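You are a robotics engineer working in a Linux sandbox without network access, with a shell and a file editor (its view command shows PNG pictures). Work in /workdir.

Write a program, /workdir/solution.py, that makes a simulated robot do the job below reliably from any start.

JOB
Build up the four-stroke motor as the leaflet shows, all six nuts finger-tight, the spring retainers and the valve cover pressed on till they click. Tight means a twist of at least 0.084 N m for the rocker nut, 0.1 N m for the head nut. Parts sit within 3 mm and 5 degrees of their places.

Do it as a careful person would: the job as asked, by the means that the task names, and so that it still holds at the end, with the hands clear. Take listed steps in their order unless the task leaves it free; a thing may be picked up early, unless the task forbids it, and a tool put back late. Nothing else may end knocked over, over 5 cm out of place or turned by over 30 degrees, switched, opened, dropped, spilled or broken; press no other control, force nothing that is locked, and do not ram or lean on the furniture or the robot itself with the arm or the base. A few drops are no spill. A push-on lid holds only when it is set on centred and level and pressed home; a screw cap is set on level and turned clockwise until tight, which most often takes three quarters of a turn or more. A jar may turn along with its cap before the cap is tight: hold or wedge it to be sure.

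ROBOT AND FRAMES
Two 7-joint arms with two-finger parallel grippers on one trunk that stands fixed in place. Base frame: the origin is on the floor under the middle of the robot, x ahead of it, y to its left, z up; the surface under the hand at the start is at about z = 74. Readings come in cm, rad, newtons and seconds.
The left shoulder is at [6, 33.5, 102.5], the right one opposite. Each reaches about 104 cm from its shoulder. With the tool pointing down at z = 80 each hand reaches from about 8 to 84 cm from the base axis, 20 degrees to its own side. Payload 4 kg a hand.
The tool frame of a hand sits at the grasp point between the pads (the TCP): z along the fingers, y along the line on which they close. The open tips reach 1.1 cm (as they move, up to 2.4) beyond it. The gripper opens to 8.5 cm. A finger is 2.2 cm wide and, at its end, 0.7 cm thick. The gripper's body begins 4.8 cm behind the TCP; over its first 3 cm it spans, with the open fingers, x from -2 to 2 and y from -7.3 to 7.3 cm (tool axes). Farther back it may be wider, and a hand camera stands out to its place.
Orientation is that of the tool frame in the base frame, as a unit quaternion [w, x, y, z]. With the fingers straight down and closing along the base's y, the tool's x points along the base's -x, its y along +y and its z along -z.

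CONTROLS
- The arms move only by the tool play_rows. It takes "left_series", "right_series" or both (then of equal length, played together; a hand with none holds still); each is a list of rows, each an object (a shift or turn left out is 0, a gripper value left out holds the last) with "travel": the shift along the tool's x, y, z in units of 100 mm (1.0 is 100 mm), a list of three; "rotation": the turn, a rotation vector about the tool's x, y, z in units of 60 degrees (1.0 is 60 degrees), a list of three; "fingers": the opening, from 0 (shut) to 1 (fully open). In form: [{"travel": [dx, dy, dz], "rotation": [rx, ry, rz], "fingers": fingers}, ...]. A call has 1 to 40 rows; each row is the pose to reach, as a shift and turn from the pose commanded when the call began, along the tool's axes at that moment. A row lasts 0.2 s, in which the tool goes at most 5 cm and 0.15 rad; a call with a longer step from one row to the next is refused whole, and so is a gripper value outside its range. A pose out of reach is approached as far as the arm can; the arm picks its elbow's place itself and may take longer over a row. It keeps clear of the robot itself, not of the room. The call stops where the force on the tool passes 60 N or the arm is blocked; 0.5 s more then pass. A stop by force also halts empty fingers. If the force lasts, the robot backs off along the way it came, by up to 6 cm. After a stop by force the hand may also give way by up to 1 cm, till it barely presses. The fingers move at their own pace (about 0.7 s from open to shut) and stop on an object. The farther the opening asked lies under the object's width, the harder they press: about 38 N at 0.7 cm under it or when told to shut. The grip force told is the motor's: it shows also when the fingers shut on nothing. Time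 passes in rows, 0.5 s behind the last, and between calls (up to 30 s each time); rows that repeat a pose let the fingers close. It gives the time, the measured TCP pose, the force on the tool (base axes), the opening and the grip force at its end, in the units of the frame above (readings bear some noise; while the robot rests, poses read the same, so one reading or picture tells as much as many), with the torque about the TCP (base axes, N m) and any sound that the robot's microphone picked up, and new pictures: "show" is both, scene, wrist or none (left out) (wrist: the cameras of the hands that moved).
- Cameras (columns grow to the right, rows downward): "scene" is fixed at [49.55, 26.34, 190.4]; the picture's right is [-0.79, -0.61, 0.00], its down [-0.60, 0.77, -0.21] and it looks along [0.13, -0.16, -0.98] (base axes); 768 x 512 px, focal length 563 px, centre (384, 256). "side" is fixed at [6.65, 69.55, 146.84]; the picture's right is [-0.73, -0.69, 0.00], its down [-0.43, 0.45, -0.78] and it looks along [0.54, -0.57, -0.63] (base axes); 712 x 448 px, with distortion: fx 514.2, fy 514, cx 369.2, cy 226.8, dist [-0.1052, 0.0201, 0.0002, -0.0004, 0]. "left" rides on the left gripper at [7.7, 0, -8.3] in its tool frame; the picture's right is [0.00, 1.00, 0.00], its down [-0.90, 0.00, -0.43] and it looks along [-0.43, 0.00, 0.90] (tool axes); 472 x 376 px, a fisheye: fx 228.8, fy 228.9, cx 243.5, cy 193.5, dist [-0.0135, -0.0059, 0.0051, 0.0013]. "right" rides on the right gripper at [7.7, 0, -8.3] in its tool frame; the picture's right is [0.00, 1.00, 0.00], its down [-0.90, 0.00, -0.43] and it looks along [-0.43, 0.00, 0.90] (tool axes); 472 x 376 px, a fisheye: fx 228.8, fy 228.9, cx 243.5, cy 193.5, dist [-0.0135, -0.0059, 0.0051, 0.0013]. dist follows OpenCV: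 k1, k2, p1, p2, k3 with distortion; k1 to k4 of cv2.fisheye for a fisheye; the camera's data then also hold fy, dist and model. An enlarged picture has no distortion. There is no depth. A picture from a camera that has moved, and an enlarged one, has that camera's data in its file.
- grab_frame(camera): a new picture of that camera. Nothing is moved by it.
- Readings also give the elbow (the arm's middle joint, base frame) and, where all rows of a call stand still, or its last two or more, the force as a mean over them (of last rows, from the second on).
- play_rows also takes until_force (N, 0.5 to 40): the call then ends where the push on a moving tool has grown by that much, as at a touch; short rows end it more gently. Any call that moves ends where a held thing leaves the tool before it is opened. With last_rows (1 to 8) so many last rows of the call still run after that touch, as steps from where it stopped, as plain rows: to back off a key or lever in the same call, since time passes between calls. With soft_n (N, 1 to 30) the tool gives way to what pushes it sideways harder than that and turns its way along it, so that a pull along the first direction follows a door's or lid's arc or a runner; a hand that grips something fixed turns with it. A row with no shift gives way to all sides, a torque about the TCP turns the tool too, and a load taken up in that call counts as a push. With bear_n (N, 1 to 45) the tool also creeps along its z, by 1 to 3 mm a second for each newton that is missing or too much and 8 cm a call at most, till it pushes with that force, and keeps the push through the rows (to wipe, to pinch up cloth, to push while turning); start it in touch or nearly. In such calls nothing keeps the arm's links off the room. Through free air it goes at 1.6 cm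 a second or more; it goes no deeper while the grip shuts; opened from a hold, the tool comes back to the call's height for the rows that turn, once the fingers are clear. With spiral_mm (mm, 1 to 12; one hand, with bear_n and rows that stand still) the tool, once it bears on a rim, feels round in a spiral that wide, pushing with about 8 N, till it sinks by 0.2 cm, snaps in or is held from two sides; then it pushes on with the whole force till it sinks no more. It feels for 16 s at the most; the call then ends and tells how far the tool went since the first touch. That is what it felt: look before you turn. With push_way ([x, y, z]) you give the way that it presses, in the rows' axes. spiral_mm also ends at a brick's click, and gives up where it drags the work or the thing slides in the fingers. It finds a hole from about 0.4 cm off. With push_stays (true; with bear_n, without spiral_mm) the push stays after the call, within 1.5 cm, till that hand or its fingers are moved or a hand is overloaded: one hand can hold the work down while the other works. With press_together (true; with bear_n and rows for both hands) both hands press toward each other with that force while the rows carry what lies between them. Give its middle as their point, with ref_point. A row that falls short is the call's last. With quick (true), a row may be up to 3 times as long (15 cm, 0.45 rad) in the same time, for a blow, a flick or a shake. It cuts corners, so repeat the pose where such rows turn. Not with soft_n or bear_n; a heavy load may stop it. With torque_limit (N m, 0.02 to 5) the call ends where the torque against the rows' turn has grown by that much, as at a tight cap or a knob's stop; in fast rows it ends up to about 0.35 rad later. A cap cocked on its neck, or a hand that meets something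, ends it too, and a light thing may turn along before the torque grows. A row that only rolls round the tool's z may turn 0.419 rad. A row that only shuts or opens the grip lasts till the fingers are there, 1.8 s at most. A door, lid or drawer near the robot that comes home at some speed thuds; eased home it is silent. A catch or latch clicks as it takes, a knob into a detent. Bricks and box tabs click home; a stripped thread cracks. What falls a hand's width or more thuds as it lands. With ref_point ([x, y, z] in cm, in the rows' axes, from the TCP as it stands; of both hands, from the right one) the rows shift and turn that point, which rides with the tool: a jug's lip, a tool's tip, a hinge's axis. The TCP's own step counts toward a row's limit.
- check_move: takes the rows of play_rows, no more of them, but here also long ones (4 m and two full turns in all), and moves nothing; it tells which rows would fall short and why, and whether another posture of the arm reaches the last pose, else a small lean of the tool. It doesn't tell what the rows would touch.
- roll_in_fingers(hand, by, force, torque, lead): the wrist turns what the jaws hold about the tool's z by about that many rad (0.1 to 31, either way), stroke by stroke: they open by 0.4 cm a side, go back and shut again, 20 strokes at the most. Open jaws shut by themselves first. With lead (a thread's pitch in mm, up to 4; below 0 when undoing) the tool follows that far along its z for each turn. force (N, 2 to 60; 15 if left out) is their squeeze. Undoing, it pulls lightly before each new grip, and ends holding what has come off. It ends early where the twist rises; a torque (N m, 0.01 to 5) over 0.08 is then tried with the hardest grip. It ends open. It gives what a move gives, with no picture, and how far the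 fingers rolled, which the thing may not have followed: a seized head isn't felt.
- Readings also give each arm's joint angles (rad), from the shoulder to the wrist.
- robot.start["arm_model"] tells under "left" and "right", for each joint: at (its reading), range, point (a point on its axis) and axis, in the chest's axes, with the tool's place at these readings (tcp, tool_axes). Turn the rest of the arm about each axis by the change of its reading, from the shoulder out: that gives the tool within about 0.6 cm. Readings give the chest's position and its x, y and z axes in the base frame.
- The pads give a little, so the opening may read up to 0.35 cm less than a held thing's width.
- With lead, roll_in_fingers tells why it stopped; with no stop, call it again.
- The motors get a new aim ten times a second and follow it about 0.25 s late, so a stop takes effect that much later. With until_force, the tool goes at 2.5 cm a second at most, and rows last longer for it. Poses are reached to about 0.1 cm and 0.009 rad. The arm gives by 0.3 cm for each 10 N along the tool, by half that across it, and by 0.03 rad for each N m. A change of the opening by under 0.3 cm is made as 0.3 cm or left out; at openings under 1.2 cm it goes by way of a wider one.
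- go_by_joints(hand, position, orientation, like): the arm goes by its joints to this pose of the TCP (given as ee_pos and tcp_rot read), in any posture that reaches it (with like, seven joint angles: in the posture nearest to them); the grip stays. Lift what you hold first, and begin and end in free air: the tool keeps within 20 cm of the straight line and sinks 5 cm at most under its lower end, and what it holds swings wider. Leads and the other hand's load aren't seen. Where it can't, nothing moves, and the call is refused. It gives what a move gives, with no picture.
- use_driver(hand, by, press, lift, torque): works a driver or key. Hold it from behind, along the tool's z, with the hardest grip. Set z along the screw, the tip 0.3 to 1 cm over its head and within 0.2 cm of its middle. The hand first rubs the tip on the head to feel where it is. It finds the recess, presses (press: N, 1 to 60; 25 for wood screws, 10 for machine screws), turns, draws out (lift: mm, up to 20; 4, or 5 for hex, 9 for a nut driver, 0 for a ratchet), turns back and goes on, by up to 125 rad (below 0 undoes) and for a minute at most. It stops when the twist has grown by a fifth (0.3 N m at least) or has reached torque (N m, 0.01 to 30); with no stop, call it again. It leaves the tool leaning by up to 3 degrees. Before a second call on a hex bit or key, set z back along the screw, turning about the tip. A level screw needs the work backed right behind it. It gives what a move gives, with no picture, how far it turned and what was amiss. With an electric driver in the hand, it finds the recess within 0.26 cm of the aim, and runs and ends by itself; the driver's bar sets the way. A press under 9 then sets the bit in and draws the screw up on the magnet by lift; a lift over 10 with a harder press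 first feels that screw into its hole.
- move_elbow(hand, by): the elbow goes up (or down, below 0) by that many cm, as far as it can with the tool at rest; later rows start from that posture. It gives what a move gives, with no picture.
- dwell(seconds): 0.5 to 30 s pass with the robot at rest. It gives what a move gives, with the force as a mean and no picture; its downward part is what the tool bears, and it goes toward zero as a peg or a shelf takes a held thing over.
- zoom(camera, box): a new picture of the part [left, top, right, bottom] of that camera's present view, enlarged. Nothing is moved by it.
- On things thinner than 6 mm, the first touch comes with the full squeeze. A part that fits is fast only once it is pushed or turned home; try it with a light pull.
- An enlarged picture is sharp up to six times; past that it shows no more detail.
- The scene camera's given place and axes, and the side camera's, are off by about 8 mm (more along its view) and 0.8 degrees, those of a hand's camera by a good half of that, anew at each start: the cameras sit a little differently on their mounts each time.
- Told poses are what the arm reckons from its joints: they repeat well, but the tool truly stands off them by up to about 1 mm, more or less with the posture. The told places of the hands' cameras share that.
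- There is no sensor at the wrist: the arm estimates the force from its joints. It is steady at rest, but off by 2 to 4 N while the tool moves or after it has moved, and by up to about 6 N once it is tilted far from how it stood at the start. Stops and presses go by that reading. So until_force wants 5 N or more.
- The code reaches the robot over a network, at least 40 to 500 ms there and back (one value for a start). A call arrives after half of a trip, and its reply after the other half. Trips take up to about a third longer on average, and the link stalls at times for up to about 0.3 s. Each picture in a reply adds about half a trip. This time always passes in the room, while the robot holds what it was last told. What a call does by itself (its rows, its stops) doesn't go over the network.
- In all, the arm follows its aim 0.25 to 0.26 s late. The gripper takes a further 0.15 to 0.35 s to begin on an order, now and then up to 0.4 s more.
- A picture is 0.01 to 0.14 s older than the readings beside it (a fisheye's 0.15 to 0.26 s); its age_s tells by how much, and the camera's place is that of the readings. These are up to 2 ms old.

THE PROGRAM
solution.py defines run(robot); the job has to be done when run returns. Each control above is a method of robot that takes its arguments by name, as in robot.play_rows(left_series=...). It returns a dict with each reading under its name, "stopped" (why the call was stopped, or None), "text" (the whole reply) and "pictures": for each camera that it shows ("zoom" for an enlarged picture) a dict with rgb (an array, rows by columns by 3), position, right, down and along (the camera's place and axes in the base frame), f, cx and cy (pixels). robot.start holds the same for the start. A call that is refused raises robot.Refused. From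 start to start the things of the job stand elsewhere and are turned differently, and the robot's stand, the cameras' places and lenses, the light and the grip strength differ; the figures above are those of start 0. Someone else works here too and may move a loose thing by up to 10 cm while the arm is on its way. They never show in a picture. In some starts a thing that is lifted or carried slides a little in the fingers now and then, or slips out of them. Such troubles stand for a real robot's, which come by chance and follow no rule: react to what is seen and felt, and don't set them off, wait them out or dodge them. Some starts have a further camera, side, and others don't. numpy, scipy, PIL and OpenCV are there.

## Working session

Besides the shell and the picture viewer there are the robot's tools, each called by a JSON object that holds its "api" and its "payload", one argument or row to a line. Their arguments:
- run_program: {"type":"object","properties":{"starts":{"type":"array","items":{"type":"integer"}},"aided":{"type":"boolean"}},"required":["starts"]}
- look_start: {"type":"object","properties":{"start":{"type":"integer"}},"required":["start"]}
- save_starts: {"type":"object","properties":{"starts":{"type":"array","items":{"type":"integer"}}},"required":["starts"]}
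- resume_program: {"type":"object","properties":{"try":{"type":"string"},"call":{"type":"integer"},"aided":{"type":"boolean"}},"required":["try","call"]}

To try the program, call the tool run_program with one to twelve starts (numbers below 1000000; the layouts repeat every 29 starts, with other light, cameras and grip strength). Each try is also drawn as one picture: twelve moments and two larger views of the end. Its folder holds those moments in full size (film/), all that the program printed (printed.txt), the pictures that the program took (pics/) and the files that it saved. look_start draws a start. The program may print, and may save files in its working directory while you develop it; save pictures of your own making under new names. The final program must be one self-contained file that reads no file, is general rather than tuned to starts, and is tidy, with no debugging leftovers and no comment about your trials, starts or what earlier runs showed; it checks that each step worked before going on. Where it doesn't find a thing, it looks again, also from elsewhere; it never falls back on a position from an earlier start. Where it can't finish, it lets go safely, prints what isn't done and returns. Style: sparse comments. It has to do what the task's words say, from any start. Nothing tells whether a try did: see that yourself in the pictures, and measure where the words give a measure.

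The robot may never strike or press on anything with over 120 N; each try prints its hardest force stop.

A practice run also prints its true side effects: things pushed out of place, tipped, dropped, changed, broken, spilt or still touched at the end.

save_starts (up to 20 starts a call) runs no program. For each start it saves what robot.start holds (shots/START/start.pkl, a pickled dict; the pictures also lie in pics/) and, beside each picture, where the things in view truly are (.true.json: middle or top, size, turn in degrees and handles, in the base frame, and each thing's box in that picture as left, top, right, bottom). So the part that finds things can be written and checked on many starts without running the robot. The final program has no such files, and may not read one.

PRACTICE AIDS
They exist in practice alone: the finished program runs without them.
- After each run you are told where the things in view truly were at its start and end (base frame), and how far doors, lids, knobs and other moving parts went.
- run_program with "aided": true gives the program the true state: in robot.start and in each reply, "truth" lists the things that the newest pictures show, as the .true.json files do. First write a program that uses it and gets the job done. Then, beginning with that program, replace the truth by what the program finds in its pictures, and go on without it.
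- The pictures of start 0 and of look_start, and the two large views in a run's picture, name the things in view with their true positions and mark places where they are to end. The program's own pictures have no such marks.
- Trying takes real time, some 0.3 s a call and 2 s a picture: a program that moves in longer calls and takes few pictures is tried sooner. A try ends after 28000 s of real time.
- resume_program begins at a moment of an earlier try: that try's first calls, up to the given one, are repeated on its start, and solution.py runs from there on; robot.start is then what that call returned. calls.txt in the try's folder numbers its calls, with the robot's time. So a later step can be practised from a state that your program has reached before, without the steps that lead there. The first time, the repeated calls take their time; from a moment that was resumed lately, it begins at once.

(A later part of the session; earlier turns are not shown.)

{"api": "run_program", "payload": {
  "starts": [29,32,34,36,38,41,42,46,48,51,54,57],
  "aided": true
}}

```text
start 29: the program ran to its end; ended at 2766 s after 988 calls; force stops 0; side effects: none; picture: runs/032_start29/film.png
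truly, at the start (base frame, cm): head gasket middle [69.7, 30.0, 75.7], turned -77.0 degrees; cylinder head middle [51.6, 23.4, 77.7], turned 83.0 degrees; guide plate middle [55.1, 46.3, 74.8], turned -82.0 degrees; push rod middle [71.9, -12.5, 80.1], turned -82.0 degrees; blue valve spring middle [71.9, 16.7, 75.2], turned 153.0 degrees; rocker arm middle [85.6, -32.8, 74.6], turned 66.0 degrees; push rod middle [72.5, -17.4, 80.1], turned -82.0 degrees; blue valve spring middle [50.5, -3.0, 75.2], turned -116.0 degrees; rocker arm middle [68.3, -5.7, 74.6], turned 33.0 degrees; head nut middle [48.4, 9.9, 74.8], turned -88.0 degrees; head nut middle [69.5, -31.4, 74.8], turned -179.0 degrees; head nut middle [56.2, -14.5, 74.8], turned -137.0 degrees; head nut middle [65.5, -27.4, 74.8], turned -33.0 degrees; spring retainer middle [59.9, -4.7, 74.4], turned -122.0 degrees; spring retainer middle [43.6, -25.6, 74.4], turned 135.0 degrees; rocker nut middle [70.2, 3.5, 74.6], turned 12.0 degrees
truly, at the end (base frame, cm): head gasket middle [62.0, 6.9, 83.3], turned -90.0 degrees; cylinder head middle [60.3, 7.0, 87.1], turned -90.0 degrees; guide plate middle [63.3, 6.9, 88.6], turned -90.0 degrees; push rod middle [64.6, 8.8, 84.2], turned -71.0 degrees; blue valve spring middle [59.3, 5.1, 87.6], turned 13.0 degrees; rocker arm middle [61.9, 5.1, 90.3], turned 86.0 degrees; push rod middle [64.7, 5.1, 84.2], turned -80.0 degrees; blue valve spring middle [59.4, 8.8, 87.6], turned -105.0 degrees; rocker arm middle [62.0, 8.9, 90.3], turned 88.0 degrees; head nut middle [58.2, 1.8, 87.1], turned -123.0 degrees; head nut middle [58.2, 12.2, 87.1], turned -84.0 degrees; head nut middle [65.8, 12.2, 87.2], turned -63.0 degrees; head nut middle [65.8, 1.8,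 87.1], turned 86.0 degrees; spring retainer middle [59.4, 5.1, 89.2], turned 8.0 degrees; spring retainer middle [59.4, 8.9, 89.2], turned -180.0 degrees; rocker nut middle [62.0, 5.1, 91.0], turned 79.0 degrees
FAILED 5 Trouble('the head nut is not fast')
FAILED 16 Trouble('the rocker nut is not fast')

start 32: the program ran to its end; ended at 2380 s after 1200 calls; force stops 0; side effects: none; picture: runs/032_start32/film.png
truly, at the start (base frame, cm): head gasket middle [75.7, 31.2, 75.7], turned -88.0 degrees; cylinder head middle [54.7, 34.0, 77.7], turned -103.0 degrees; guide plate middle [54.8, 49.3, 74.8], turned 152.0 degrees; push rod middle [71.5, -16.4, 80.1], turned -87.0 degrees; blue valve spring middle [56.9, -2.0, 75.2], turned 33.0 degrees; rocker arm middle [70.3, -28.6, 74.6], turned 92.0 degrees; push rod middle [71.7, -21.3, 80.1], turned -87.0 degrees; blue valve spring middle [61.6, -2.5, 75.2], turned 164.0 degrees; rocker arm middle [72.5, -3.6, 74.6], turned 116.0 degrees; head nut middle [64.3, 22.9, 74.8], turned -59.0 degrees; head nut middle [53.2, -9.7, 74.8], turned -15.0 degrees; head nut middle [64.4, -14.0, 74.8], turned 127.0 degrees; head nut middle [69.8, 1.7, 74.8], turned -113.0 degrees; spring retainer middle [57.8, 8.6, 74.4], turned -53.0 degrees; spring retainer middle [74.5, 1.9, 74.4], turned 122.0 degrees; rocker nut middle [66.6, -19.1, 74.6], turned -57.0 degrees
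truly, at the end (base frame, cm): head gasket middle [67.1, 12.1, 83.3], turned -90.0 degrees; cylinder head middle [65.3, 12.1, 87.1], turned -90.0 degrees; guide plate middle [68.2, 12.1, 88.6], turned -89.0 degrees; push rod middle [69.6, 14.0, 84.2], turned -12.0 degrees; blue valve spring middle [64.5, 14.0, 87.6], turned 33.0 degrees; rocker arm middle [67.0, 10.1, 90.4], turned 88.0 degrees; push rod middle [69.6, 10.2, 84.2], turned -34.0 degrees; blue valve spring middle [64.5, 10.2, 87.6], turned -77.0 degrees; rocker arm middle [66.9, 14.0, 90.3], turned 89.0 degrees; head nut middle [63.2, 17.2, 87.1], turned 48.0 degrees; head nut middle [70.8, 17.2, 87.1], turned 96.0 degrees; head nut middle [70.8, 6.8, 87.1], turned -46.0 degrees; head nut middle [63.2, 6.8, 87.1], turned 153.0 degrees; spring retainer middle [64.4, 14.0, 89.2], turned 93.0 degrees; spring retainer middle [64.4, 10.2, 89.2], turned 146.0 degrees; rocker nut middle [67.0, 14.0, 91.0], turned 115.0 degrees
TROUBLE 950 the right arm did not get through
TROUBLE 1174 the left arm did not get through
FAILED 16 Trouble('the left arm did not get through')
TROUBLE 1177 the left arm did not get through
FAILED 17 Trouble('the left arm did not get through')
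EXC Trouble('the left arm did not get through')

start 34: the program ran to its end; ended at 1394 s after 812 calls; force stops 0; side effects: none; picture: runs/032_start34/film.png
truly, at the start (base frame, cm): head gasket middle [69.2, 22.3, 75.7], turned -83.0 degrees; cylinder head middle [52.3, 24.5, 77.7], turned 58.0 degrees; guide plate middle [67.2, 47.9, 74.8], turned -146.0 degrees; push rod middle [68.8, -26.2, 80.1], turned -88.0 degrees; blue valve spring middle [64.2, -8.6, 75.2], turned 0.0 degrees; rocker arm middle [60.3, -23.3, 74.6], turned 91.0 degrees; push rod middle [68.9, -31.2, 80.1], turned -88.0 degrees; blue valve spring middle [44.0, 10.3, 75.2], turned -167.0 degrees; rocker arm middle [63.8, -29.5, 74.6], turned -167.0 degrees; head nut middle [43.6, -32.4, 74.8], turned 157.0 degrees; head nut middle [51.3, -9.3, 74.8], turned 120.0 degrees; head nut middle [71.0, -4.1, 74.8], turned 151.0 degrees; head nut middle [40.5, -7.5, 74.8], turned -5.0 degrees; spring retainer middle [49.1, 3.2, 74.4], turned -52.0 degrees; spring retainer middle [46.2, -9.9, 74.4], turned 73.0 degrees; rocker nut middle [50.3, -28.4, 74.6], turned -134.0 degrees
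truly, at the end (base frame, cm): head gasket middle [61.9, 1.9, 83.3], turned -90.0 degrees; cylinder head middle [60.2, 2.0, 87.1], turned -90.0 degrees; guide plate middle [67.2, 47.9, 74.8], turned -146.0 degrees; push rod middle [68.8, -26.2, 80.1], turned -88.0 degrees; blue valve spring middle [64.2, -8.6, 75.2], turned 0.0 degrees; rocker arm middle [60.3, -23.3, 74.6], turned 91.0 degrees; push rod middle [68.9, -31.2, 80.1], turned -88.0 degrees; blue valve spring middle [44.0, 10.3, 75.2], turned -167.0 degrees; rocker arm middle [63.8, -29.5, 74.6], turned -167.0 degrees; head nut middle [43.6, -32.4, 74.8], turned 157.0 degrees; head nut middle [51.3, -9.3, 74.8], turned 120.0 degrees; head nut middle [65.8, -3.2, 87.2], turned -46.0 degrees; head nut middle [65.8, 7.2, 87.2], turned 95.0 degrees; spring retainer middle [45.9, 0.0, 74.4], turned -95.0 degrees; spring retainer middle [46.2, -9.9, 74.4], turned 73.0 degrees; rocker nut middle [50.3, -28.4, 74.6], turned -134.0 degrees
TROUBLE 402 the right arm did not get through
FAILED 3 Trouble('the right arm did not get through')
TROUBLE 430 the right arm did not get through
FAILED 4 Trouble('the right arm did not get through')
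TROUBLE 457 the right arm did not get through
FAILED 5 Trouble('the right arm did not get through')
TROUBLE 484 the right arm did not get through
FAILED 6 Trouble('the right arm did not get through')
TROUBLE 514 the right arm did not get through
FAILED 7 Trouble('the right arm did not get through')
TROUBLE 541 the right arm did not get through
FAILED 8 Trouble('the right arm did not get through')
TROUBLE 568 the right arm did not get through
FAILED 9 Trouble('the right arm did not get through')
TROUBLE 595 the right arm did not get through
FAILED 10 Trouble('the right arm did not get through')
TROUBLE 622 the right arm did not get through
FAILED 11 Trouble('the right arm did not get through')
TROUBLE 649 the right arm did not get through
FAILED 12 Trouble('the right arm did not get through')
TROUBLE 677 the right arm did not get through
FAILED 13 Trouble('the right arm did not get through')
TROUBLE 704 the right arm did not get through
FAILED 14 Trouble('the right arm did not get through')
TROUBLE 731 the right arm did not get through
FAILED 15 Trouble('the right arm did not get through')
TROUBLE 758 the right arm did not get through
FAILED 16 Trouble('the right arm did not get through')
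TROUBLE 785 the right arm did not get through
FAILED 17 Trouble('the right arm did not get through')
EXC Trouble('the right arm did not get through')

start 36: the program ran to its end; ended at 2172 s after 865 calls; force stops 0; side effects: none; picture: runs/032_start36/film.png
truly, at the start (base frame, cm): head gasket middle [71.3, 31.4, 75.7], turned -86.0 degrees; cylinder head middle [48.8, 29.7, 77.7], turned 82.0 degrees; guide plate middle [51.9, 15.1, 74.8], turned 126.0 degrees; push rod middle [71.9, -22.4, 80.1], turned -115.0 degrees; blue valve spring middle [55.7, -8.4, 75.2], turned -49.0 degrees; rocker arm middle [65.1, -12.7, 74.6], turned 36.0 degrees; push rod middle [69.8, -26.8, 80.1], turned -115.0 degrees; blue valve spring middle [72.5, 3.9, 75.2], turned -134.0 degrees; rocker arm middle [39.7, -17.5, 74.6], turned 140.0 degrees; head nut middle [50.2, 4.9, 74.8], turned -127.0 degrees; head nut middle [62.6, -19.3, 74.8], turned 140.0 degrees; head nut middle [33.6, -5.4, 74.8], turned 164.0 degrees; head nut middle [50.5, -2.8, 74.8], turned -77.0 degrees; spring retainer middle [44.9, 0.8, 74.4], turned -126.0 degrees; spring retainer middle [57.0, -23.0, 74.4], turned -130.0 degrees; rocker nut middle [70.1, 14.4, 74.6], turned 74.0 degrees
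truly, at the end (base frame, cm): head gasket middle [62.1, 7.0, 83.3], turned -90.0 degrees; cylinder head middle [60.3, 6.9, 87.1], turned -90.0 degrees; guide plate middle [63.2, 6.8, 88.6], turned -91.0 degrees; push rod middle [64.5, 4.9, 84.2], turned -125.0 degrees; blue valve spring middle [59.5, 8.8, 87.6], turned -101.0 degrees; rocker arm middle [62.0, 4.9, 90.3], turned 89.0 degrees; push rod middle [64.6, 8.7, 84.2], turned -82.0 degrees; blue valve spring middle [59.4, 5.0, 87.6], turned -152.0 degrees; rocker arm middle [62.0, 8.7, 90.3], turned -90.0 degrees; head nut middle [58.2, 1.8, 87.1], turned 94.0 degrees; head nut middle [58.2, 12.2, 87.1], turned -144.0 degrees; head nut middle [65.8, 12.2, 87.2], turned -61.0 degrees; head nut middle [65.8, 1.8, 87.1], turned 125.0 degrees; spring retainer middle [59.4, 8.8, 89.2], turned -106.0 degrees; spring retainer middle [59.4, 5.0, 89.2], turned -140.0 degrees; rocker nut middle [62.0, 5.0, 91.0], turned -74.0 degrees

start 38: the program ran to its end; ended at 2379 s after 978 calls; force stops 0; side effects: none; picture: runs/032_start38/film.png
truly, at the start (base frame, cm): head gasket middle [67.5, 26.7, 75.7], turned -118.0 degrees; cylinder head middle [48.2, 22.9, 77.7], turned 85.0 degrees; guide plate middle [54.1, 43.2, 74.8], turned 61.0 degrees; push rod middle [72.7, -21.3, 80.1], turned -102.0 degrees; blue valve spring middle [55.3, -19.9, 75.2], turned 117.0 degrees; rocker arm middle [71.6, -1.0, 74.6], turned 53.0 degrees; push rod middle [71.6, -26.1, 80.1], turned -102.0 degrees; blue valve spring middle [52.8, 10.3, 75.2], turned -105.0 degrees; rocker arm middle [62.6, -24.9, 74.6], turned -144.0 degrees; head nut middle [46.6, 6.6, 74.8], turned -142.0 degrees;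 head nut middle [51.1, -6.1, 74.8], turned -27.0 degrees; head nut middle [73.0, 5.5, 74.8], turned -127.0 degrees; head nut middle [41.9, -2.5, 74.8], turned 112.0 degrees; spring retainer middle [75.3, -35.7, 74.4], turned -10.0 degrees; spring retainer middle [69.4, -7.2, 74.4], turned -36.0 degrees; rocker nut middle [64.1, -5.8, 74.6], turned 76.0 degrees
truly, at the end (base frame, cm): head gasket middle [62.0, 7.0, 83.3], turned -91.0 degrees; cylinder head middle [60.3, 7.0, 87.1], turned -90.0 degrees; guide plate middle [63.2, 6.9, 88.6], turned -90.0 degrees; push rod middle [64.7, 5.1, 84.2], turned -124.0 degrees; blue valve spring middle [59.4, 8.9, 87.6], turned 68.0 degrees; rocker arm middle [62.0, 8.9, 90.3], turned 89.0 degrees; push rod middle [64.6, 8.8, 84.2], turned -70.0 degrees; blue valve spring middle [59.4, 5.1, 87.6], turned -107.0 degrees; rocker arm middle [61.9, 5.1, 90.4], turned -90.0 degrees; head nut middle [58.2, 1.8, 87.1], turned -136.0 degrees; head nut middle [58.2, 12.2, 87.1], turned 97.0 degrees; head nut middle [65.8, 1.8, 87.1], turned -84.0 degrees; head nut middle [65.8, 12.2, 87.2], turned -133.0 degrees; spring retainer middle [59.4, 5.1, 89.2], turned -1.0 degrees; spring retainer middle [59.4, 8.9, 89.2], turned -133.0 degrees; rocker nut middle [62.0, 8.9, 91.0], turned -89.0 degrees
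FAILED 5 Trouble('the head nut is not fast')
TROUBLE 812 the right arm did not get through
FAILED 16 Trouble('the right arm did not get through')

start 41: the program ran to its end; ended at 2271 s after 920 calls; force stops 0; side effects: none; picture: runs/032_start41/film.png
truly, at the start (base frame, cm): head gasket middle [70.9, 28.8, 75.7], turned -91.0 degrees; cylinder head middle [44.0, 23.3, 77.7], turned -56.0 degrees; guide plate middle [55.7, 41.5, 74.8], turned 75.0 degrees; push rod middle [67.8, -11.7, 80.1], turned -100.0 degrees; blue valve spring middle [63.4, 17.8, 75.2], turned -10.0 degrees; rocker arm middle [45.1, 0.6, 74.6], turned 84.0 degrees; push rod middle [66.9, -16.5, 80.1], turned -100.0 degrees; blue valve spring middle [70.4, 13.3, 75.2], turned -51.0 degrees; rocker arm middle [52.9, -18.8, 74.6], turned 86.0 degrees; head nut middle [52.9, -0.8, 74.8], turned -163.0 degrees; head nut middle [46.9, -13.3, 74.8], turned -31.0 degrees; head nut middle [52.1, -7.6, 74.8], turned -126.0 degrees; head nut middle [70.6, -22.9, 74.8], turned 77.0 degrees; spring retainer middle [60.9, -13.6, 74.4], turned -178.0 degrees; spring retainer middle [66.4, -24.5, 74.4], turned -89.0 degrees; rocker nut middle [68.7, -32.8, 74.6], turned -82.0 degrees
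truly, at the end (base frame, cm): head gasket middle [62.1, 6.9, 83.3], turned -90.0 degrees; cylinder head middle [60.2, 6.9, 87.1], turned -90.0 degrees; guide plate middle [63.2, 6.9, 88.6], turned -89.0 degrees; blue valve spring middle [59.4, 8.9, 87.6], turned -54.0 degrees; rocker arm middle [62.0, 8.8, 90.3], turned 89.0 degrees; push rod middle [64.6, 5.1, 84.2], turned -120.0 degrees; blue valve spring middle [59.4, 5.0, 87.6], turned -150.0 degrees; rocker arm middle [61.9, 5.0, 90.3], turned 89.0 degrees; head nut middle [58.2, 1.8, 87.1], turned -42.0 degrees; head nut middle [65.8, 1.8, 87.1], turned 90.0 degrees; head nut middle [65.8, 12.2, 87.1], turned -25.0 degrees; head nut middle [58.2, 12.2, 87.1], turned -79.0 degrees; spring retainer middle [59.3, 8.9, 89.2], turned 180.0 degrees; spring retainer middle [59.3, 5.1, 89.2], turned -100.0 degrees; rocker nut middle [61.9, 8.8, 91.0], turned -85.0 degrees; rocker nut middle [61.9, 5.0, 91.0], turned -78.0 degrees
TROUBLE 628 the rocker slipped out
TROUBLE 800 the rocker nut slipped out

start 42: the program ran to its end; ended at 2618 s after 944 calls; force stops 0; side effects: none; picture: runs/032_start42/film.png
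truly, at the start (base frame, cm): head gasket middle [70.7, 23.4, 75.7], turned -94.0 degrees; cylinder head middle [48.0, 28.9, 77.7], turned -106.0 degrees; guide plate middle [58.4, 47.1, 74.8], turned 179.0 degrees; push rod middle [73.3, -21.0, 80.1], turned -92.0 degrees; blue valve spring middle [56.8, -24.4, 75.2], turned -105.0 degrees; rocker arm middle [68.8, -10.4, 74.6], turned 14.0 degrees; push rod middle [73.1, -26.0, 80.1], turned -92.0 degrees; blue valve spring middle [50.2, 10.0, 75.2], turned 12.0 degrees; rocker arm middle [39.9, -18.9, 74.6], turned -4.0 degrees; head nut middle [51.6, -25.9, 74.8], turned -161.0 degrees; head nut middle [59.2, -7.7, 74.8], turned -8.0 degrees; head nut middle [51.5, -15.2, 74.8], turned 126.0 degrees; head nut middle [61.9, -24.5, 74.8], turned -82.0 degrees; spring retainer middle [52.5, 1.7, 74.4], turned 31.0 degrees; spring retainer middle [71.4, 5.7, 74.4], turned 164.0 degrees; rocker nut middle [73.8, 10.8, 74.6], turned 55.0 degrees
truly, at the end (base frame, cm): head gasket middle [62.1, 6.9, 83.3], turned -90.0 degrees; cylinder head middle [60.3, 6.9, 87.1], turned -90.0 degrees; guide plate middle [63.2, 6.9, 88.6], turned -90.0 degrees; push rod middle [64.5, 4.9, 84.2], turned -91.0 degrees; blue valve spring middle [59.4, 5.0, 87.6], turned -84.0 degrees; rocker arm middle [61.9, 5.0, 90.3], turned 87.0 degrees; push rod middle [64.6, 8.7, 84.2], turned -60.0 degrees; blue valve spring middle [59.4, 8.8, 87.6], turned 162.0 degrees; rocker arm middle [61.9, 8.8, 90.3], turned 90.0 degrees; head nut middle [58.2, 1.8, 87.1], turned -77.0 degrees; head nut middle [65.8, 1.8, 87.1], turned 36.0 degrees; head nut middle [65.8, 12.2, 87.1], turned -176.0 degrees; head nut middle [58.2, 12.2, 87.1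], turned -25.0 degrees; spring retainer middle [59.4, 5.0, 89.2], turned 147.0 degrees; spring retainer middle [59.4, 8.8, 89.2], turned 128.0 degrees; rocker nut middle [62.0, 8.8, 91.0], turned -25.0 degrees
FAILED 5 Trouble('the head nut is not fast')
FAILED 16 Trouble('the rocker nut is not fast')

start 46: the program ran to its end; ended at 2043 s after 893 calls; force stops 0; side effects: none; picture: runs/032_start46/film.png
truly, at the start (base frame, cm): head gasket middle [71.0, 36.5, 75.7], turned -90.0 degrees; cylinder head middle [46.3, 29.7, 77.7], turned 14.0 degrees; guide plate middle [56.5, 56.7, 74.8], turned -173.0 degrees; push rod middle [67.8, -12.7, 80.1], turned -113.0 degrees; blue valve spring middle [67.9, -25.5, 75.2], turned -3.0 degrees; rocker arm middle [52.4, -22.4, 74.6], turned -160.0 degrees; push rod middle [65.8, -17.2, 80.1], turned -113.0 degrees; blue valve spring middle [74.4, 17.9, 75.2], turned -10.0 degrees; rocker arm middle [86.1, -21.8, 74.6], turned 149.0 degrees; head nut middle [77.3, 7.2, 74.8], turned 68.0 degrees; head nut middle [59.5, 4.6, 74.8], turned 146.0 degrees; head nut middle [72.0, 12.7, 74.8], turned -71.0 degrees; head nut middle [66.5, 2.4, 74.8], turned 17.0 degrees; spring retainer middle [72.4, 3.7, 74.4], turned -46.0 degrees; spring retainer middle [54.6, -5.4, 74.4], turned 112.0 degrees; rocker nut middle [45.1, -1.3, 74.6], turned -34.0 degrees
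truly, at the end (base frame, cm): head gasket middle [62.0, 16.9, 83.3], turned -90.0 degrees; cylinder head middle [60.4, 16.9, 87.1], turned -90.0 degrees; guide plate middle [63.3, 16.9, 88.6], turned -91.0 degrees; push rod middle [64.7, 18.8, 84.2], turned -82.0 degrees; blue valve spring middle [59.6, 15.0, 87.6], turned 101.0 degrees; rocker arm middle [62.1, 18.9, 90.4], turned -91.0 degrees; push rod middle [64.6, 14.9, 84.2], turned -91.0 degrees; blue valve spring middle [59.5, 18.8, 87.6], turned -82.0 degrees; rocker arm middle [62.1, 15.0, 90.3], turned 88.0 degrees; head nut middle [65.8, 22.2, 87.2], turned 57.0 degrees; head nut middle [58.2, 11.8, 87.1], turned -93.0 degrees; head nut middle [65.8, 11.8, 87.1], turned 47.0 degrees; head nut middle [58.2, 22.2, 87.1], turned 166.0 degrees; spring retainer middle [59.5, 15.0, 89.2], turned 37.0 degrees; spring retainer middle [59.5, 18.8, 89.2], turned 136.0 degrees; rocker nut middle [62.1, 15.0, 91.0], turned 97.0 degrees
FAILED 5 Trouble('the head nut is not fast')
TROUBLE 769 the right arm did not get through
FAILED 15 Trouble('the right arm did not get through')

start 48: the program ran to its end; ended at 2182 s after 850 calls; force stops 0; side effects: none; picture: runs/032_start48/film.png
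truly, at the start (base frame, cm): head gasket middle [72.6, 32.8, 75.7], turned -93.0 degrees; cylinder head middle [57.4, 28.8, 77.7], turned 8.0 degrees; guide plate middle [47.5, 6.9, 74.8], turned -133.0 degrees; push rod middle [75.8, -17.4, 80.1], turned -85.0 degrees; blue valve spring middle [60.9, -3.1, 75.2], turned 145.0 degrees; rocker arm middle [55.5, 3.8, 74.6], turned 144.0 degrees; push rod middle [76.2, -22.4, 80.1], turned -85.0 degrees; blue valve spring middle [74.0, -5.9, 75.2], turned 129.0 degrees; rocker arm middle [67.4, -21.7, 74.6], turned 10.0 degrees; head nut middle [41.8, -8.4, 74.8], turned -118.0 degrees; head nut middle [41.4, -16.4, 74.8], turned -62.0 degrees; head nut middle [64.4, -14.1, 74.8], turned 112.0 degrees; head nut middle [45.5, -2.2, 74.8], turned 113.0 degrees; spring retainer middle [65.5, -5.3, 74.4], turned 9.0 degrees; spring retainer middle [60.0, -17.6, 74.4], turned 97.0 degrees; rocker nut middle [54.3, 10.5, 74.6], turned -85.0 degrees
truly, at the end (base frame, cm): head gasket middle [66.9, 11.9, 83.3], turned -90.0 degrees; cylinder head middle [65.3, 11.9, 87.1], turned -90.0 degrees; guide plate middle [68.1, 11.9, 88.6], turned -90.0 degrees; push rod middle [69.5, 10.0, 84.2], turned -49.0 degrees; blue valve spring middle [64.5, 13.9, 87.6], turned 85.0 degrees; rocker arm middle [67.0, 13.8, 90.4], turned -90.0 degrees; push rod middle [69.5, 13.8, 84.2], turned -139.0 degrees; blue valve spring middle [64.4, 10.0, 87.6], turned 88.0 degrees; rocker arm middle [67.0, 10.0, 90.4], turned -89.0 degrees; head nut middle [63.2, 17.2, 87.2], turned -12.0 degrees; head nut middle [70.8, 6.8, 87.1], turned 67.0 degrees; head nut middle [63.2, 6.8, 87.1], turned 157.0 degrees; head nut middle [70.8, 17.2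, 87.2], turned -132.0 degrees; spring retainer middle [64.4, 13.8, 89.2], turned 19.0 degrees; spring retainer middle [64.4, 10.0, 89.2], turned 164.0 degrees; rocker nut middle [67.0, 13.9, 91.0], turned -31.0 degrees
FAILED 5 Trouble('the head nut is not fast')
TROUBLE 778 the left arm did not get through
FAILED 15 Trouble('the left arm did not get through')
TROUBLE 804 the left arm did not get through
FAILED 16 Trouble('the left arm did not get through')
TROUBLE 827 the left arm did not get through
FAILED 17 Trouble('the left arm did not get through')
EXC Trouble('the left arm did not get through')

start 51: the program ran to its end; ended at 3464 s after 1948 calls; force stops 0; side effects: none; picture: runs/032_start51/film.png
truly, at the start (base frame, cm): head gasket middle [70.5, 20.4, 75.7], turned -85.0 degrees; cylinder head middle [40.4, 20.8, 77.7], turned -91.0 degrees; guide plate middle [45.6, 1.3, 74.8], turned 176.0 degrees; push rod middle [72.5, -24.9, 80.1], turned -96.0 degrees; blue valve spring middle [63.1, 9.5, 75.2], turned -106.0 degrees; rocker arm middle [54.5, -37.7, 74.6], turned -10.0 degrees; push rod middle [71.9, -29.8, 80.1], turned -96.0 degrees; blue valve spring middle [71.5, -43.3, 75.2], turned -127.0 degrees; rocker arm middle [59.6, -24.4, 74.6], turned 25.0 degrees; head nut middle [52.0, -46.3, 74.8], turned 49.0 degrees; head nut middle [69.5, 0.8, 74.8], turned -7.0 degrees; head nut middle [38.1, -14.6, 74.8], turned 176.0 degrees; head nut middle [44.2, -29.1, 74.8], turned 114.0 degrees; spring retainer middle [46.0, -39.8, 74.4], turned 91.0 degrees; spring retainer middle [65.4, -30.6, 74.4], turned 34.0 degrees; rocker nut middle [43.0, -4.1, 74.6], turned -1.0 degrees
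truly, at the end (base frame, cm): head gasket middle [62.1, -3.1, 83.3], turned -90.0 degrees; cylinder head middle [60.2, -2.9, 87.1], turned -90.0 degrees; guide plate middle [63.2, -2.9, 88.6], turned -90.0 degrees; push rod middle [72.5, -24.9, 80.1], turned -96.0 degrees; blue valve spring middle [59.4, -4.8, 87.6], turned -165.0 degrees; rocker arm middle [62.0, -4.9, 90.3], turned -90.0 degrees; push rod middle [71.9, -29.8, 80.1], turned -96.0 degrees; blue valve spring middle [59.4, -1.1, 87.6], turned -136.0 degrees; rocker arm middle [62.0, -1.0, 90.3], turned 90.0 degrees; head nut middle [65.8, -8.2, 87.2], turned -132.0 degrees; head nut middle [65.8, 2.2, 87.1], turned 92.0 degrees; head nut middle [58.2, 2.2, 87.1], turned -100.0 degrees; head nut middle [58.2, -8.2, 87.1], turned -178.0 degrees; spring retainer middle [59.3, -4.8, 89.2], turned 111.0 degrees; spring retainer middle [59.3, -1.0, 89.2], turned 104.0 degrees; rocker nut middle [61.9, -1.0, 91.0], turned 169.0 degrees
TROUBLE 145 the gasket slipped out
TROUBLE 650 there is no way to take the push rod
TROUBLE 766 there is no way to take the push rod
TROUBLE 882 there is no way to take the push rod
TROUBLE 998 there is no way to take the push rod
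TROUBLE 1114 there is no way to take the push rod
FAILED 7 Trouble('there is no way to take the push rod')
TROUBLE 1114 there is no way to take the push rod
TROUBLE 1230 there is no way to take the push rod
TROUBLE 1347 there is no way to take the push rod
TROUBLE 1463 there is no way to take the push rod
TROUBLE 1580 there is no way to take the push rod
FAILED 8 Trouble('there is no way to take the push rod')

start 54: the program ran to its end; ended at 2923 s after 1788 calls; force stops 0; side effects: none; picture: runs/032_start54/film.png
truly, at the start (base frame, cm): head gasket middle [71.0, 31.5, 75.7], turned -90.0 degrees; cylinder head middle [47.5, 25.4, 77.7], turned -102.0 degrees; guide plate middle [50.4, 42.4, 74.8], turned -102.0 degrees; push rod middle [69.7, -14.1, 80.1], turned -73.0 degrees; blue valve spring middle [44.1, -18.1, 75.2], turned -12.0 degrees; rocker arm middle [41.6, 8.2, 74.6], turned 116.0 degrees; push rod middle [71.0, -18.8, 80.1], turned -73.0 degrees; blue valve spring middle [54.9, -5.5, 75.2], turned -22.0 degrees; rocker arm middle [68.8, -27.7, 74.6], turned 137.0 degrees; head nut middle [71.7, 4.2, 74.8], turned -83.0 degrees; head nut middle [74.4, 9.5, 74.8], turned 131.0 degrees; head nut middle [49.5, -13.6, 74.8], turned 110.0 degrees; head nut middle [61.9, -11.3, 74.8], turned -178.0 degrees; spring retainer middle [53.6, 0.1, 74.4], turned -145.0 degrees; spring retainer middle [49.6, 10.3, 74.4], turned 24.0 degrees; rocker nut middle [63.3, -26.6, 74.6], turned -163.0 degrees
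truly, at the end (base frame, cm): head gasket middle [62.0, 11.9, 83.3], turned -90.0 degrees; cylinder head middle [60.4, 12.0, 87.1], turned -90.0 degrees; guide plate middle [63.3, 11.9, 88.6], turned -91.0 degrees; push rod middle [64.7, 13.8, 84.2], turned -37.0 degrees; blue valve spring middle [59.6, 14.0, 87.6], turned 53.0 degrees; rocker arm middle [62.1, 13.8, 90.3], turned 86.0 degrees; push rod middle [71.3, -18.9, 80.1], turned -60.0 degrees; blue valve spring middle [59.5, 10.1, 87.6], turned 82.0 degrees; rocker arm middle [62.0, 10.1, 90.4], turned 90.0 degrees; head nut middle [58.2, 17.2, 87.2], turned -129.0 degrees; head nut middle [65.8, 17.2, 87.2], turned 167.0 degrees; head nut middle [65.8, 6.8, 87.2], turned -142.0 degrees; head nut middle [59.0, 3.7, 75.4], turned -112.0 degrees; spring retainer middle [59.5, 10.1, 89.2], turned -73.0 degrees; spring retainer middle [59.5, 13.9, 89.2], turned 3.0 degrees; rocker nut middle [62.1, 10.1, 91.0], turned -23.0 degrees
TROUBLE 444 the head nut slipped out
TROUBLE 476 there is no way to take the head nut
TROUBLE 593 there is no way to take the head nut
TROUBLE 709 there is no way to take the head nut
TROUBLE 826 there is no way to take the head nut
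FAILED 5 Trouble('there is no way to take the head nut')
TROUBLE 860 the push rod slipped out
TROUBLE 942 there is no way to take the push rod
TROUBLE 1058 there is no way to take the push rod
TROUBLE 1174 there is no way to take the push rod
TROUBLE 1290 there is no way to take the push rod
TROUBLE 1407 there is no way to take the push rod
FAILED 8 Trouble('there is no way to take the push rod')
FAILED 15 Trouble('the rocker nut is not fast')

start 57: the program ran to its end; ended at 2088 s after 1038 calls; force stops 0; side effects: none; picture: runs/032_start57/film.png
truly, at the start (base frame, cm): head gasket middle [69.4, 20.5, 75.7], turned -117.0 degrees; cylinder head middle [41.1, 19.9, 77.7], turned -142.0 degrees; guide plate middle [50.1, 40.9, 74.8], turned -44.0 degrees; push rod middle [70.4, -28.3, 80.1], turned -59.0 degrees; blue valve spring middle [42.4, -18.1, 75.2], turned 74.0 degrees; rocker arm middle [74.4, -9.8, 74.6], turned -120.0 degrees; push rod middle [72.9, -32.6, 80.1], turned -59.0 degrees; blue valve spring middle [58.0, -7.4, 75.2], turned -125.0 degrees; rocker arm middle [53.0, -31.5, 74.6], turned -116.0 degrees; head nut middle [76.8, -15.4, 74.8], turned -120.0 degrees; head nut middle [47.4, 7.3, 74.8], turned -92.0 degrees; head nut middle [78.1, 3.6, 74.8], turned -107.0 degrees; head nut middle [54.7, -23.6, 74.8], turned -30.0 degrees; spring retainer middle [47.9, -1.4, 74.4], turned 122.0 degrees; spring retainer middle [83.8, -41.3, 74.4], turned 160.0 degrees; rocker nut middle [77.1, -0.7, 74.6], turned -51.0 degrees
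truly, at the end (base frame, cm): head gasket middle [67.1, 2.0, 83.3], turned -90.0 degrees; cylinder head middle [65.3, 2.1, 87.1], turned -90.0 degrees; guide plate middle [68.3, 2.0, 88.6], turned -91.0 degrees; push rod middle [69.7, 0.0, 84.2], turned -49.0 degrees; blue valve spring middle [64.4, 4.0, 87.6], turned 114.0 degrees; rocker arm middle [67.0, 3.9, 90.3], turned -93.0 degrees; push rod middle [69.6, 3.8, 84.2], turned -30.0 degrees; blue valve spring middle [64.4, 0.2, 87.6], turned -84.0 degrees; rocker arm middle [67.1, 0.2, 90.4], turned -89.0 degrees; head nut middle [63.2, -3.2, 87.1], turned -133.0 degrees; head nut middle [70.8, 7.2, 87.1], turned 63.0 degrees; head nut middle [63.2, 7.2, 87.1], turned -22.0 degrees; head nut middle [70.8, -3.2, 87.1], turned 123.0 degrees; spring retainer middle [64.4, 4.0, 89.2], turned 131.0 degrees; spring retainer middle [64.4, 0.2, 89.2], turned -156.0 degrees; rocker nut middle [77.4, -1.0, 74.6], turned -61.0 degrees
TROUBLE 875 there is no way to take the rocker nut
FAILED 16 Trouble('the right arm did not get through')
```

```bash
cd /workdir; for s in 29 32 34 36 38 41 42 46 48 51 54 57; do tail -1 runs/032_start$s/log.txt | cut -c1-100; done; for s in 29 32 34 36 38 41 42 46 48 51 54 57; do echo == $s; grep -h "'torque'" runs/032_start$s/log.txt | sed -E "s/.*'lead': ([0-9.]+), 'torque': ([0-9.]+).* (M[-0-9.]+) w ([0-9.]+) .*fingers rolled: ([-0-9.]+) \| strokes: ([0-9]+)(.*)/\1:\2:\5\7/; s/ \| stopped: the twist at the wrist rose to the torque asked for/T/" | tr '\n' ' ' | cut -c1-900; echo; done
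```

```text
[988 2766s] END real 4743 cpu 88 mem 291 {'OPENBLAS_NUM_THREADS': '1', 'OMP_NUM_THREADS': '1'}
[1200 2380s] END real 3853 cpu 119 mem 339 {'OPENBLAS_NUM_THREADS': '1', 'OMP_NUM_THREADS': '1'}
[812 1394s] END real 1612 cpu 75 mem 299 {'OPENBLAS_NUM_THREADS': '1', 'OMP_NUM_THREADS': '1'}
[865 2172s] END real 3287 cpu 89 mem 287 {'OPENBLAS_NUM_THREADS': '1', 'OMP_NUM_THREADS': '1'}
[978 2379s] END real 3694 cpu 106 mem 286 {'OPENBLAS_NUM_THREADS': '1', 'OMP_NUM_THREADS': '1'}
[920 2270s] END real 3493 cpu 99 mem 287 {'OPENBLAS_NUM_THREADS': '1', 'OMP_NUM_THREADS': '1'}
[944 2618s] END real 4716 cpu 87 mem 293 {'OPENBLAS_NUM_THREADS': '1', 'OMP_NUM_THREADS': '1'}
[893 2043s] END real 3335 cpu 93 mem 289 {'OPENBLAS_NUM_THREADS': '1', 'OMP_NUM_THREADS': '1'}
[850 2182s] END real 3546 cpu 79 mem 283 {'OPENBLAS_NUM_THREADS': '1', 'OMP_NUM_THREADS': '1'}
[1948 3463s] END real 4987 cpu 198 mem 336 {'OPENBLAS_NUM_THREADS': '1', 'OMP_NUM_THREADS': '1'}
[1788 2923s] END real 4771 cpu 248 mem 348 {'OPENBLAS_NUM_THREADS': '1', 'OMP_NUM_THREADS': '1'}
[1038 2088s] END real 3337 cpu 104 mem 286 {'OPENBLAS_NUM_THREADS': '1', 'OMP_NUM_THREADS': '1'}
== 29
1.25:0.18:3.997 1.25:0.18:0.733T 1.25:0.18:0.035T 1.25:0.18:0.035T 1.25:0.18:3.089T 1.25:0.18:0.035T 1.25:0.18:0.035T 1.25:0.18:3.997 1.25:0.18:1.257T 1.25:0.18:0.506T 1.25:0.18:0.035T 1.25:0.18:0.017T 1.25:0.34:3.997 1.25:0.34:3.997 1.25:0.34:3.997 1.25:0.34:1.728T 1.25:0.34:2.95T 1.25:0.34:3.997 1.25:0.34:3.997 1.25:0.34:3.997 1.25:0.34:3.77T 1.25:0.34:3.997 1.25:0.34:3.997 1.25:0.34:2.461T 1.0:0.15:0.035T 1.0:0.15:0.035T 1.0:0.34:3.997 1.0:0.34:3.997 1.0:0.34:3.997 1.0:0.34:3.997 1.0:0.34:3.997 1.0:0.34:3.997 1.0:0.34:3.997 1.0:0.34:3.997 1.0:0.34:3.997 1.0:0.34:3.997 1.0:0.34:3.997 1.0:0.34:3.997 

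== 32
1.25:0.18:3.351T 1.25:0.18:0.035T 1.25:0.18:0.035T 1.25:0.18:3.997 1.25:0.18:0.733T 1.25:0.18:0.035T 1.25:0.18:0.035T 1.25:0.18:0.035T 1.25:0.18:0.035T 1.25:0.2:3.997 1.25:0.2:2.251T 1.25:0.2:1.065T 1.25:0.2:0.017T 1.25:0.2:0.035T 1.0:0.15:2.286T 1.0:0.15:0.559T 1.0:0.15:0.035T 1.0:0.15:0.035T 

== 34
1.25:0.18:3.997 1.25:0.18:1.641T 1.25:0.18:0.035T 1.25:0.18:0.035T 

== 36
1.25:0.18:0.209T 1.25:0.18:0.035T 1.25:0.18:0.035T 1.25:0.18:0.035T 1.25:0.18:3.997 1.25:0.18:3.368T 1.25:0.18:0.035T 1.25:0.18:0.035T 1.25:0.2:2.478T 1.25:0.2:0.035T 1.25:0.2:0.035T 1.0:0.15:0.035T 1.0:0.15:0.035T 1.0:0.2:0.017T 1.0:0.2:0.035T 

== 38
1.25:0.18:3.997 1.25:0.18:2.478T 1.25:0.18:0.035T 1.25:0.18:0.017T 1.25:0.18:0.035T 1.25:0.18:0.035T 1.25:0.18:0.192T 1.25:0.18:0.035T 1.25:0.26:3.997 1.25:0.26:0.035T 1.25:0.26:3.997 1.25:0.26:3.997 1.25:0.26:3.997 1.25:0.26:1.012T 1.25:0.26:3.997 1.25:0.26:3.997 1.25:0.26:3.892T 1.25:0.26:3.997 1.25:0.26:1.169T 1.25:0.26:1.745T 1.0:0.15:0.035T 1.0:0.15:0.035T 

== 41
1.25:0.18:1.868T 1.25:0.18:0.035T 1.25:0.18:0.035T 1.25:0.18:0.035T 1.25:0.18:0.035T 1.25:0.18:0.035T 1.25:0.18:0.035T 1.25:0.26:3.997 1.25:0.26:0.035T 1.25:0.26:0.017T 1.0:0.15:0.035T 1.0:0.15:0.017T 1.0:0.26:0.035T 1.0:0.26:0.035T 

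== 42
1.25:0.18:0.017T 1.25:0.18:0.0T 1.25:0.18:0.209T 1.25:0.18:0.035T 1.25:0.18:0.035T 1.25:0.18:0.035T 1.25:0.45:3.997 1.25:0.45:3.299T 1.25:0.45:3.997 1.25:0.45:3.997 1.25:0.45:3.997 1.25:0.45:3.299T 1.25:0.45:3.997 1.25:0.45:3.997 1.25:0.45:3.997 1.25:0.45:3.997 1.25:0.45:3.997 1.25:0.45:3.997 1.0:0.15:0.035T 1.0:0.15:0.035T 1.0:0.45:3.316T 1.0:0.45:3.997 1.0:0.45:3.997 1.0:0.45:3.997 1.0:0.45:3.299T 1.0:0.45:3.107T 1.0:0.45:3.997 1.0:0.45:3.997 1.0:0.45:3.997 1.0:0.45:3.997 1.0:0.45:3.997 1.0:0.45:3.997 

== 46
1.25:0.18:3.997 1.25:0.18:3.386T 1.25:0.18:0.035T 1.25:0.18:0.035T 1.25:0.18:0.035T 1.25:0.18:0.035T 1.25:0.18:0.035T 1.25:0.18:0.035T 1.25:0.34:3.997 1.25:0.34:3.072T 1.25:0.34:3.997 1.25:0.34:3.107T 1.25:0.34:3.997 1.25:0.34:3.997 1.25:0.34:3.997 1.25:0.34:3.997 1.25:0.34:3.997 1.25:0.34:3.997 1.25:0.34:3.997 1.25:0.34:2.094T 1.0:0.15:0.035T 1.0:0.15:0.035T 

== 48
1.25:0.18:3.997 1.25:0.18:1.257T 1.25:0.18:0.035T 1.25:0.18:0.017T 1.25:0.18:3.997 1.25:0.18:2.112T 1.25:0.18:0.035T 1.25:0.18:0.035T 1.25:0.18:0.559T 1.25:0.18:0.035T 1.25:0.18:0.017T 1.25:0.26:2.356T 1.25:0.26:3.997 1.25:0.26:3.927 | stopped: it turns too hard, or the strokes slip, at about 0.24 N m 1.25:0.26:3.997 1.25:0.26:0.192T 1.25:0.26:3.997 1.25:0.26:1.152T 1.25:0.26:3.997 1.25:0.26:0.017T 1.25:0.26:3.002T 1.25:0.26:3.997 1.25:0.26:3.997 

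== 51
1.25:0.18:0.035T 1.25:0.18:0.035T 1.25:0.18:0.035T 1.25:0.18:0.035T 1.25:0.18:0.035T 1.25:0.18:0.035T 1.25:0.2:3.997 1.25:0.2:0.035T 1.25:0.2:0.035T 1.0:0.15:0.017T 1.0:0.15:0.035T 1.0:0.2:3.351T 1.0:0.2:0.035T 1.0:0.2:0.035T 

== 54
1.25:0.18:0.035T 1.25:0.18:0.035T 1.25:0.18:0.035T 1.25:0.18:0.035T 1.25:0.18:0.035T 1.25:0.18:0.035T 1.0:0.45:1.239T 1.0:0.45:3.997 1.0:0.45:3.997 1.0:0.45:3.997 1.0:0.45:3.77T 1.0:0.45:3.997 1.0:0.45:3.997 1.0:0.45:3.997 1.0:0.45:2.95T 1.0:0.45:2.95T 1.0:0.45:3.421T 1.0:0.45:3.997 1.0:0.15:0.035T 1.0:0.15:0.035T 

== 57
1.25:0.18:2.461T 1.25:0.18:0.75T 1.25:0.18:0.035T 1.25:0.18:0.035T 1.25:0.18:3.997 1.25:0.18:1.257T 1.25:0.18:0.035T 1.25:0.18:0.017T 1.25:0.18:3.997 1.25:0.18:0.384T 1.25:0.18:0.035T 1.25:0.26:3.997 1.25:0.26:3.351T 1.25:0.26:0.035T 1.25:0.26:2.967T 1.25:0.26:2.967T 1.25:0.26:2.967T 1.25:0.26:0.017T 1.25:0.26:0.017T 1.0:0.15:1.292T 1.0:0.15:0.035T 1.0:0.15:0.017T 
```

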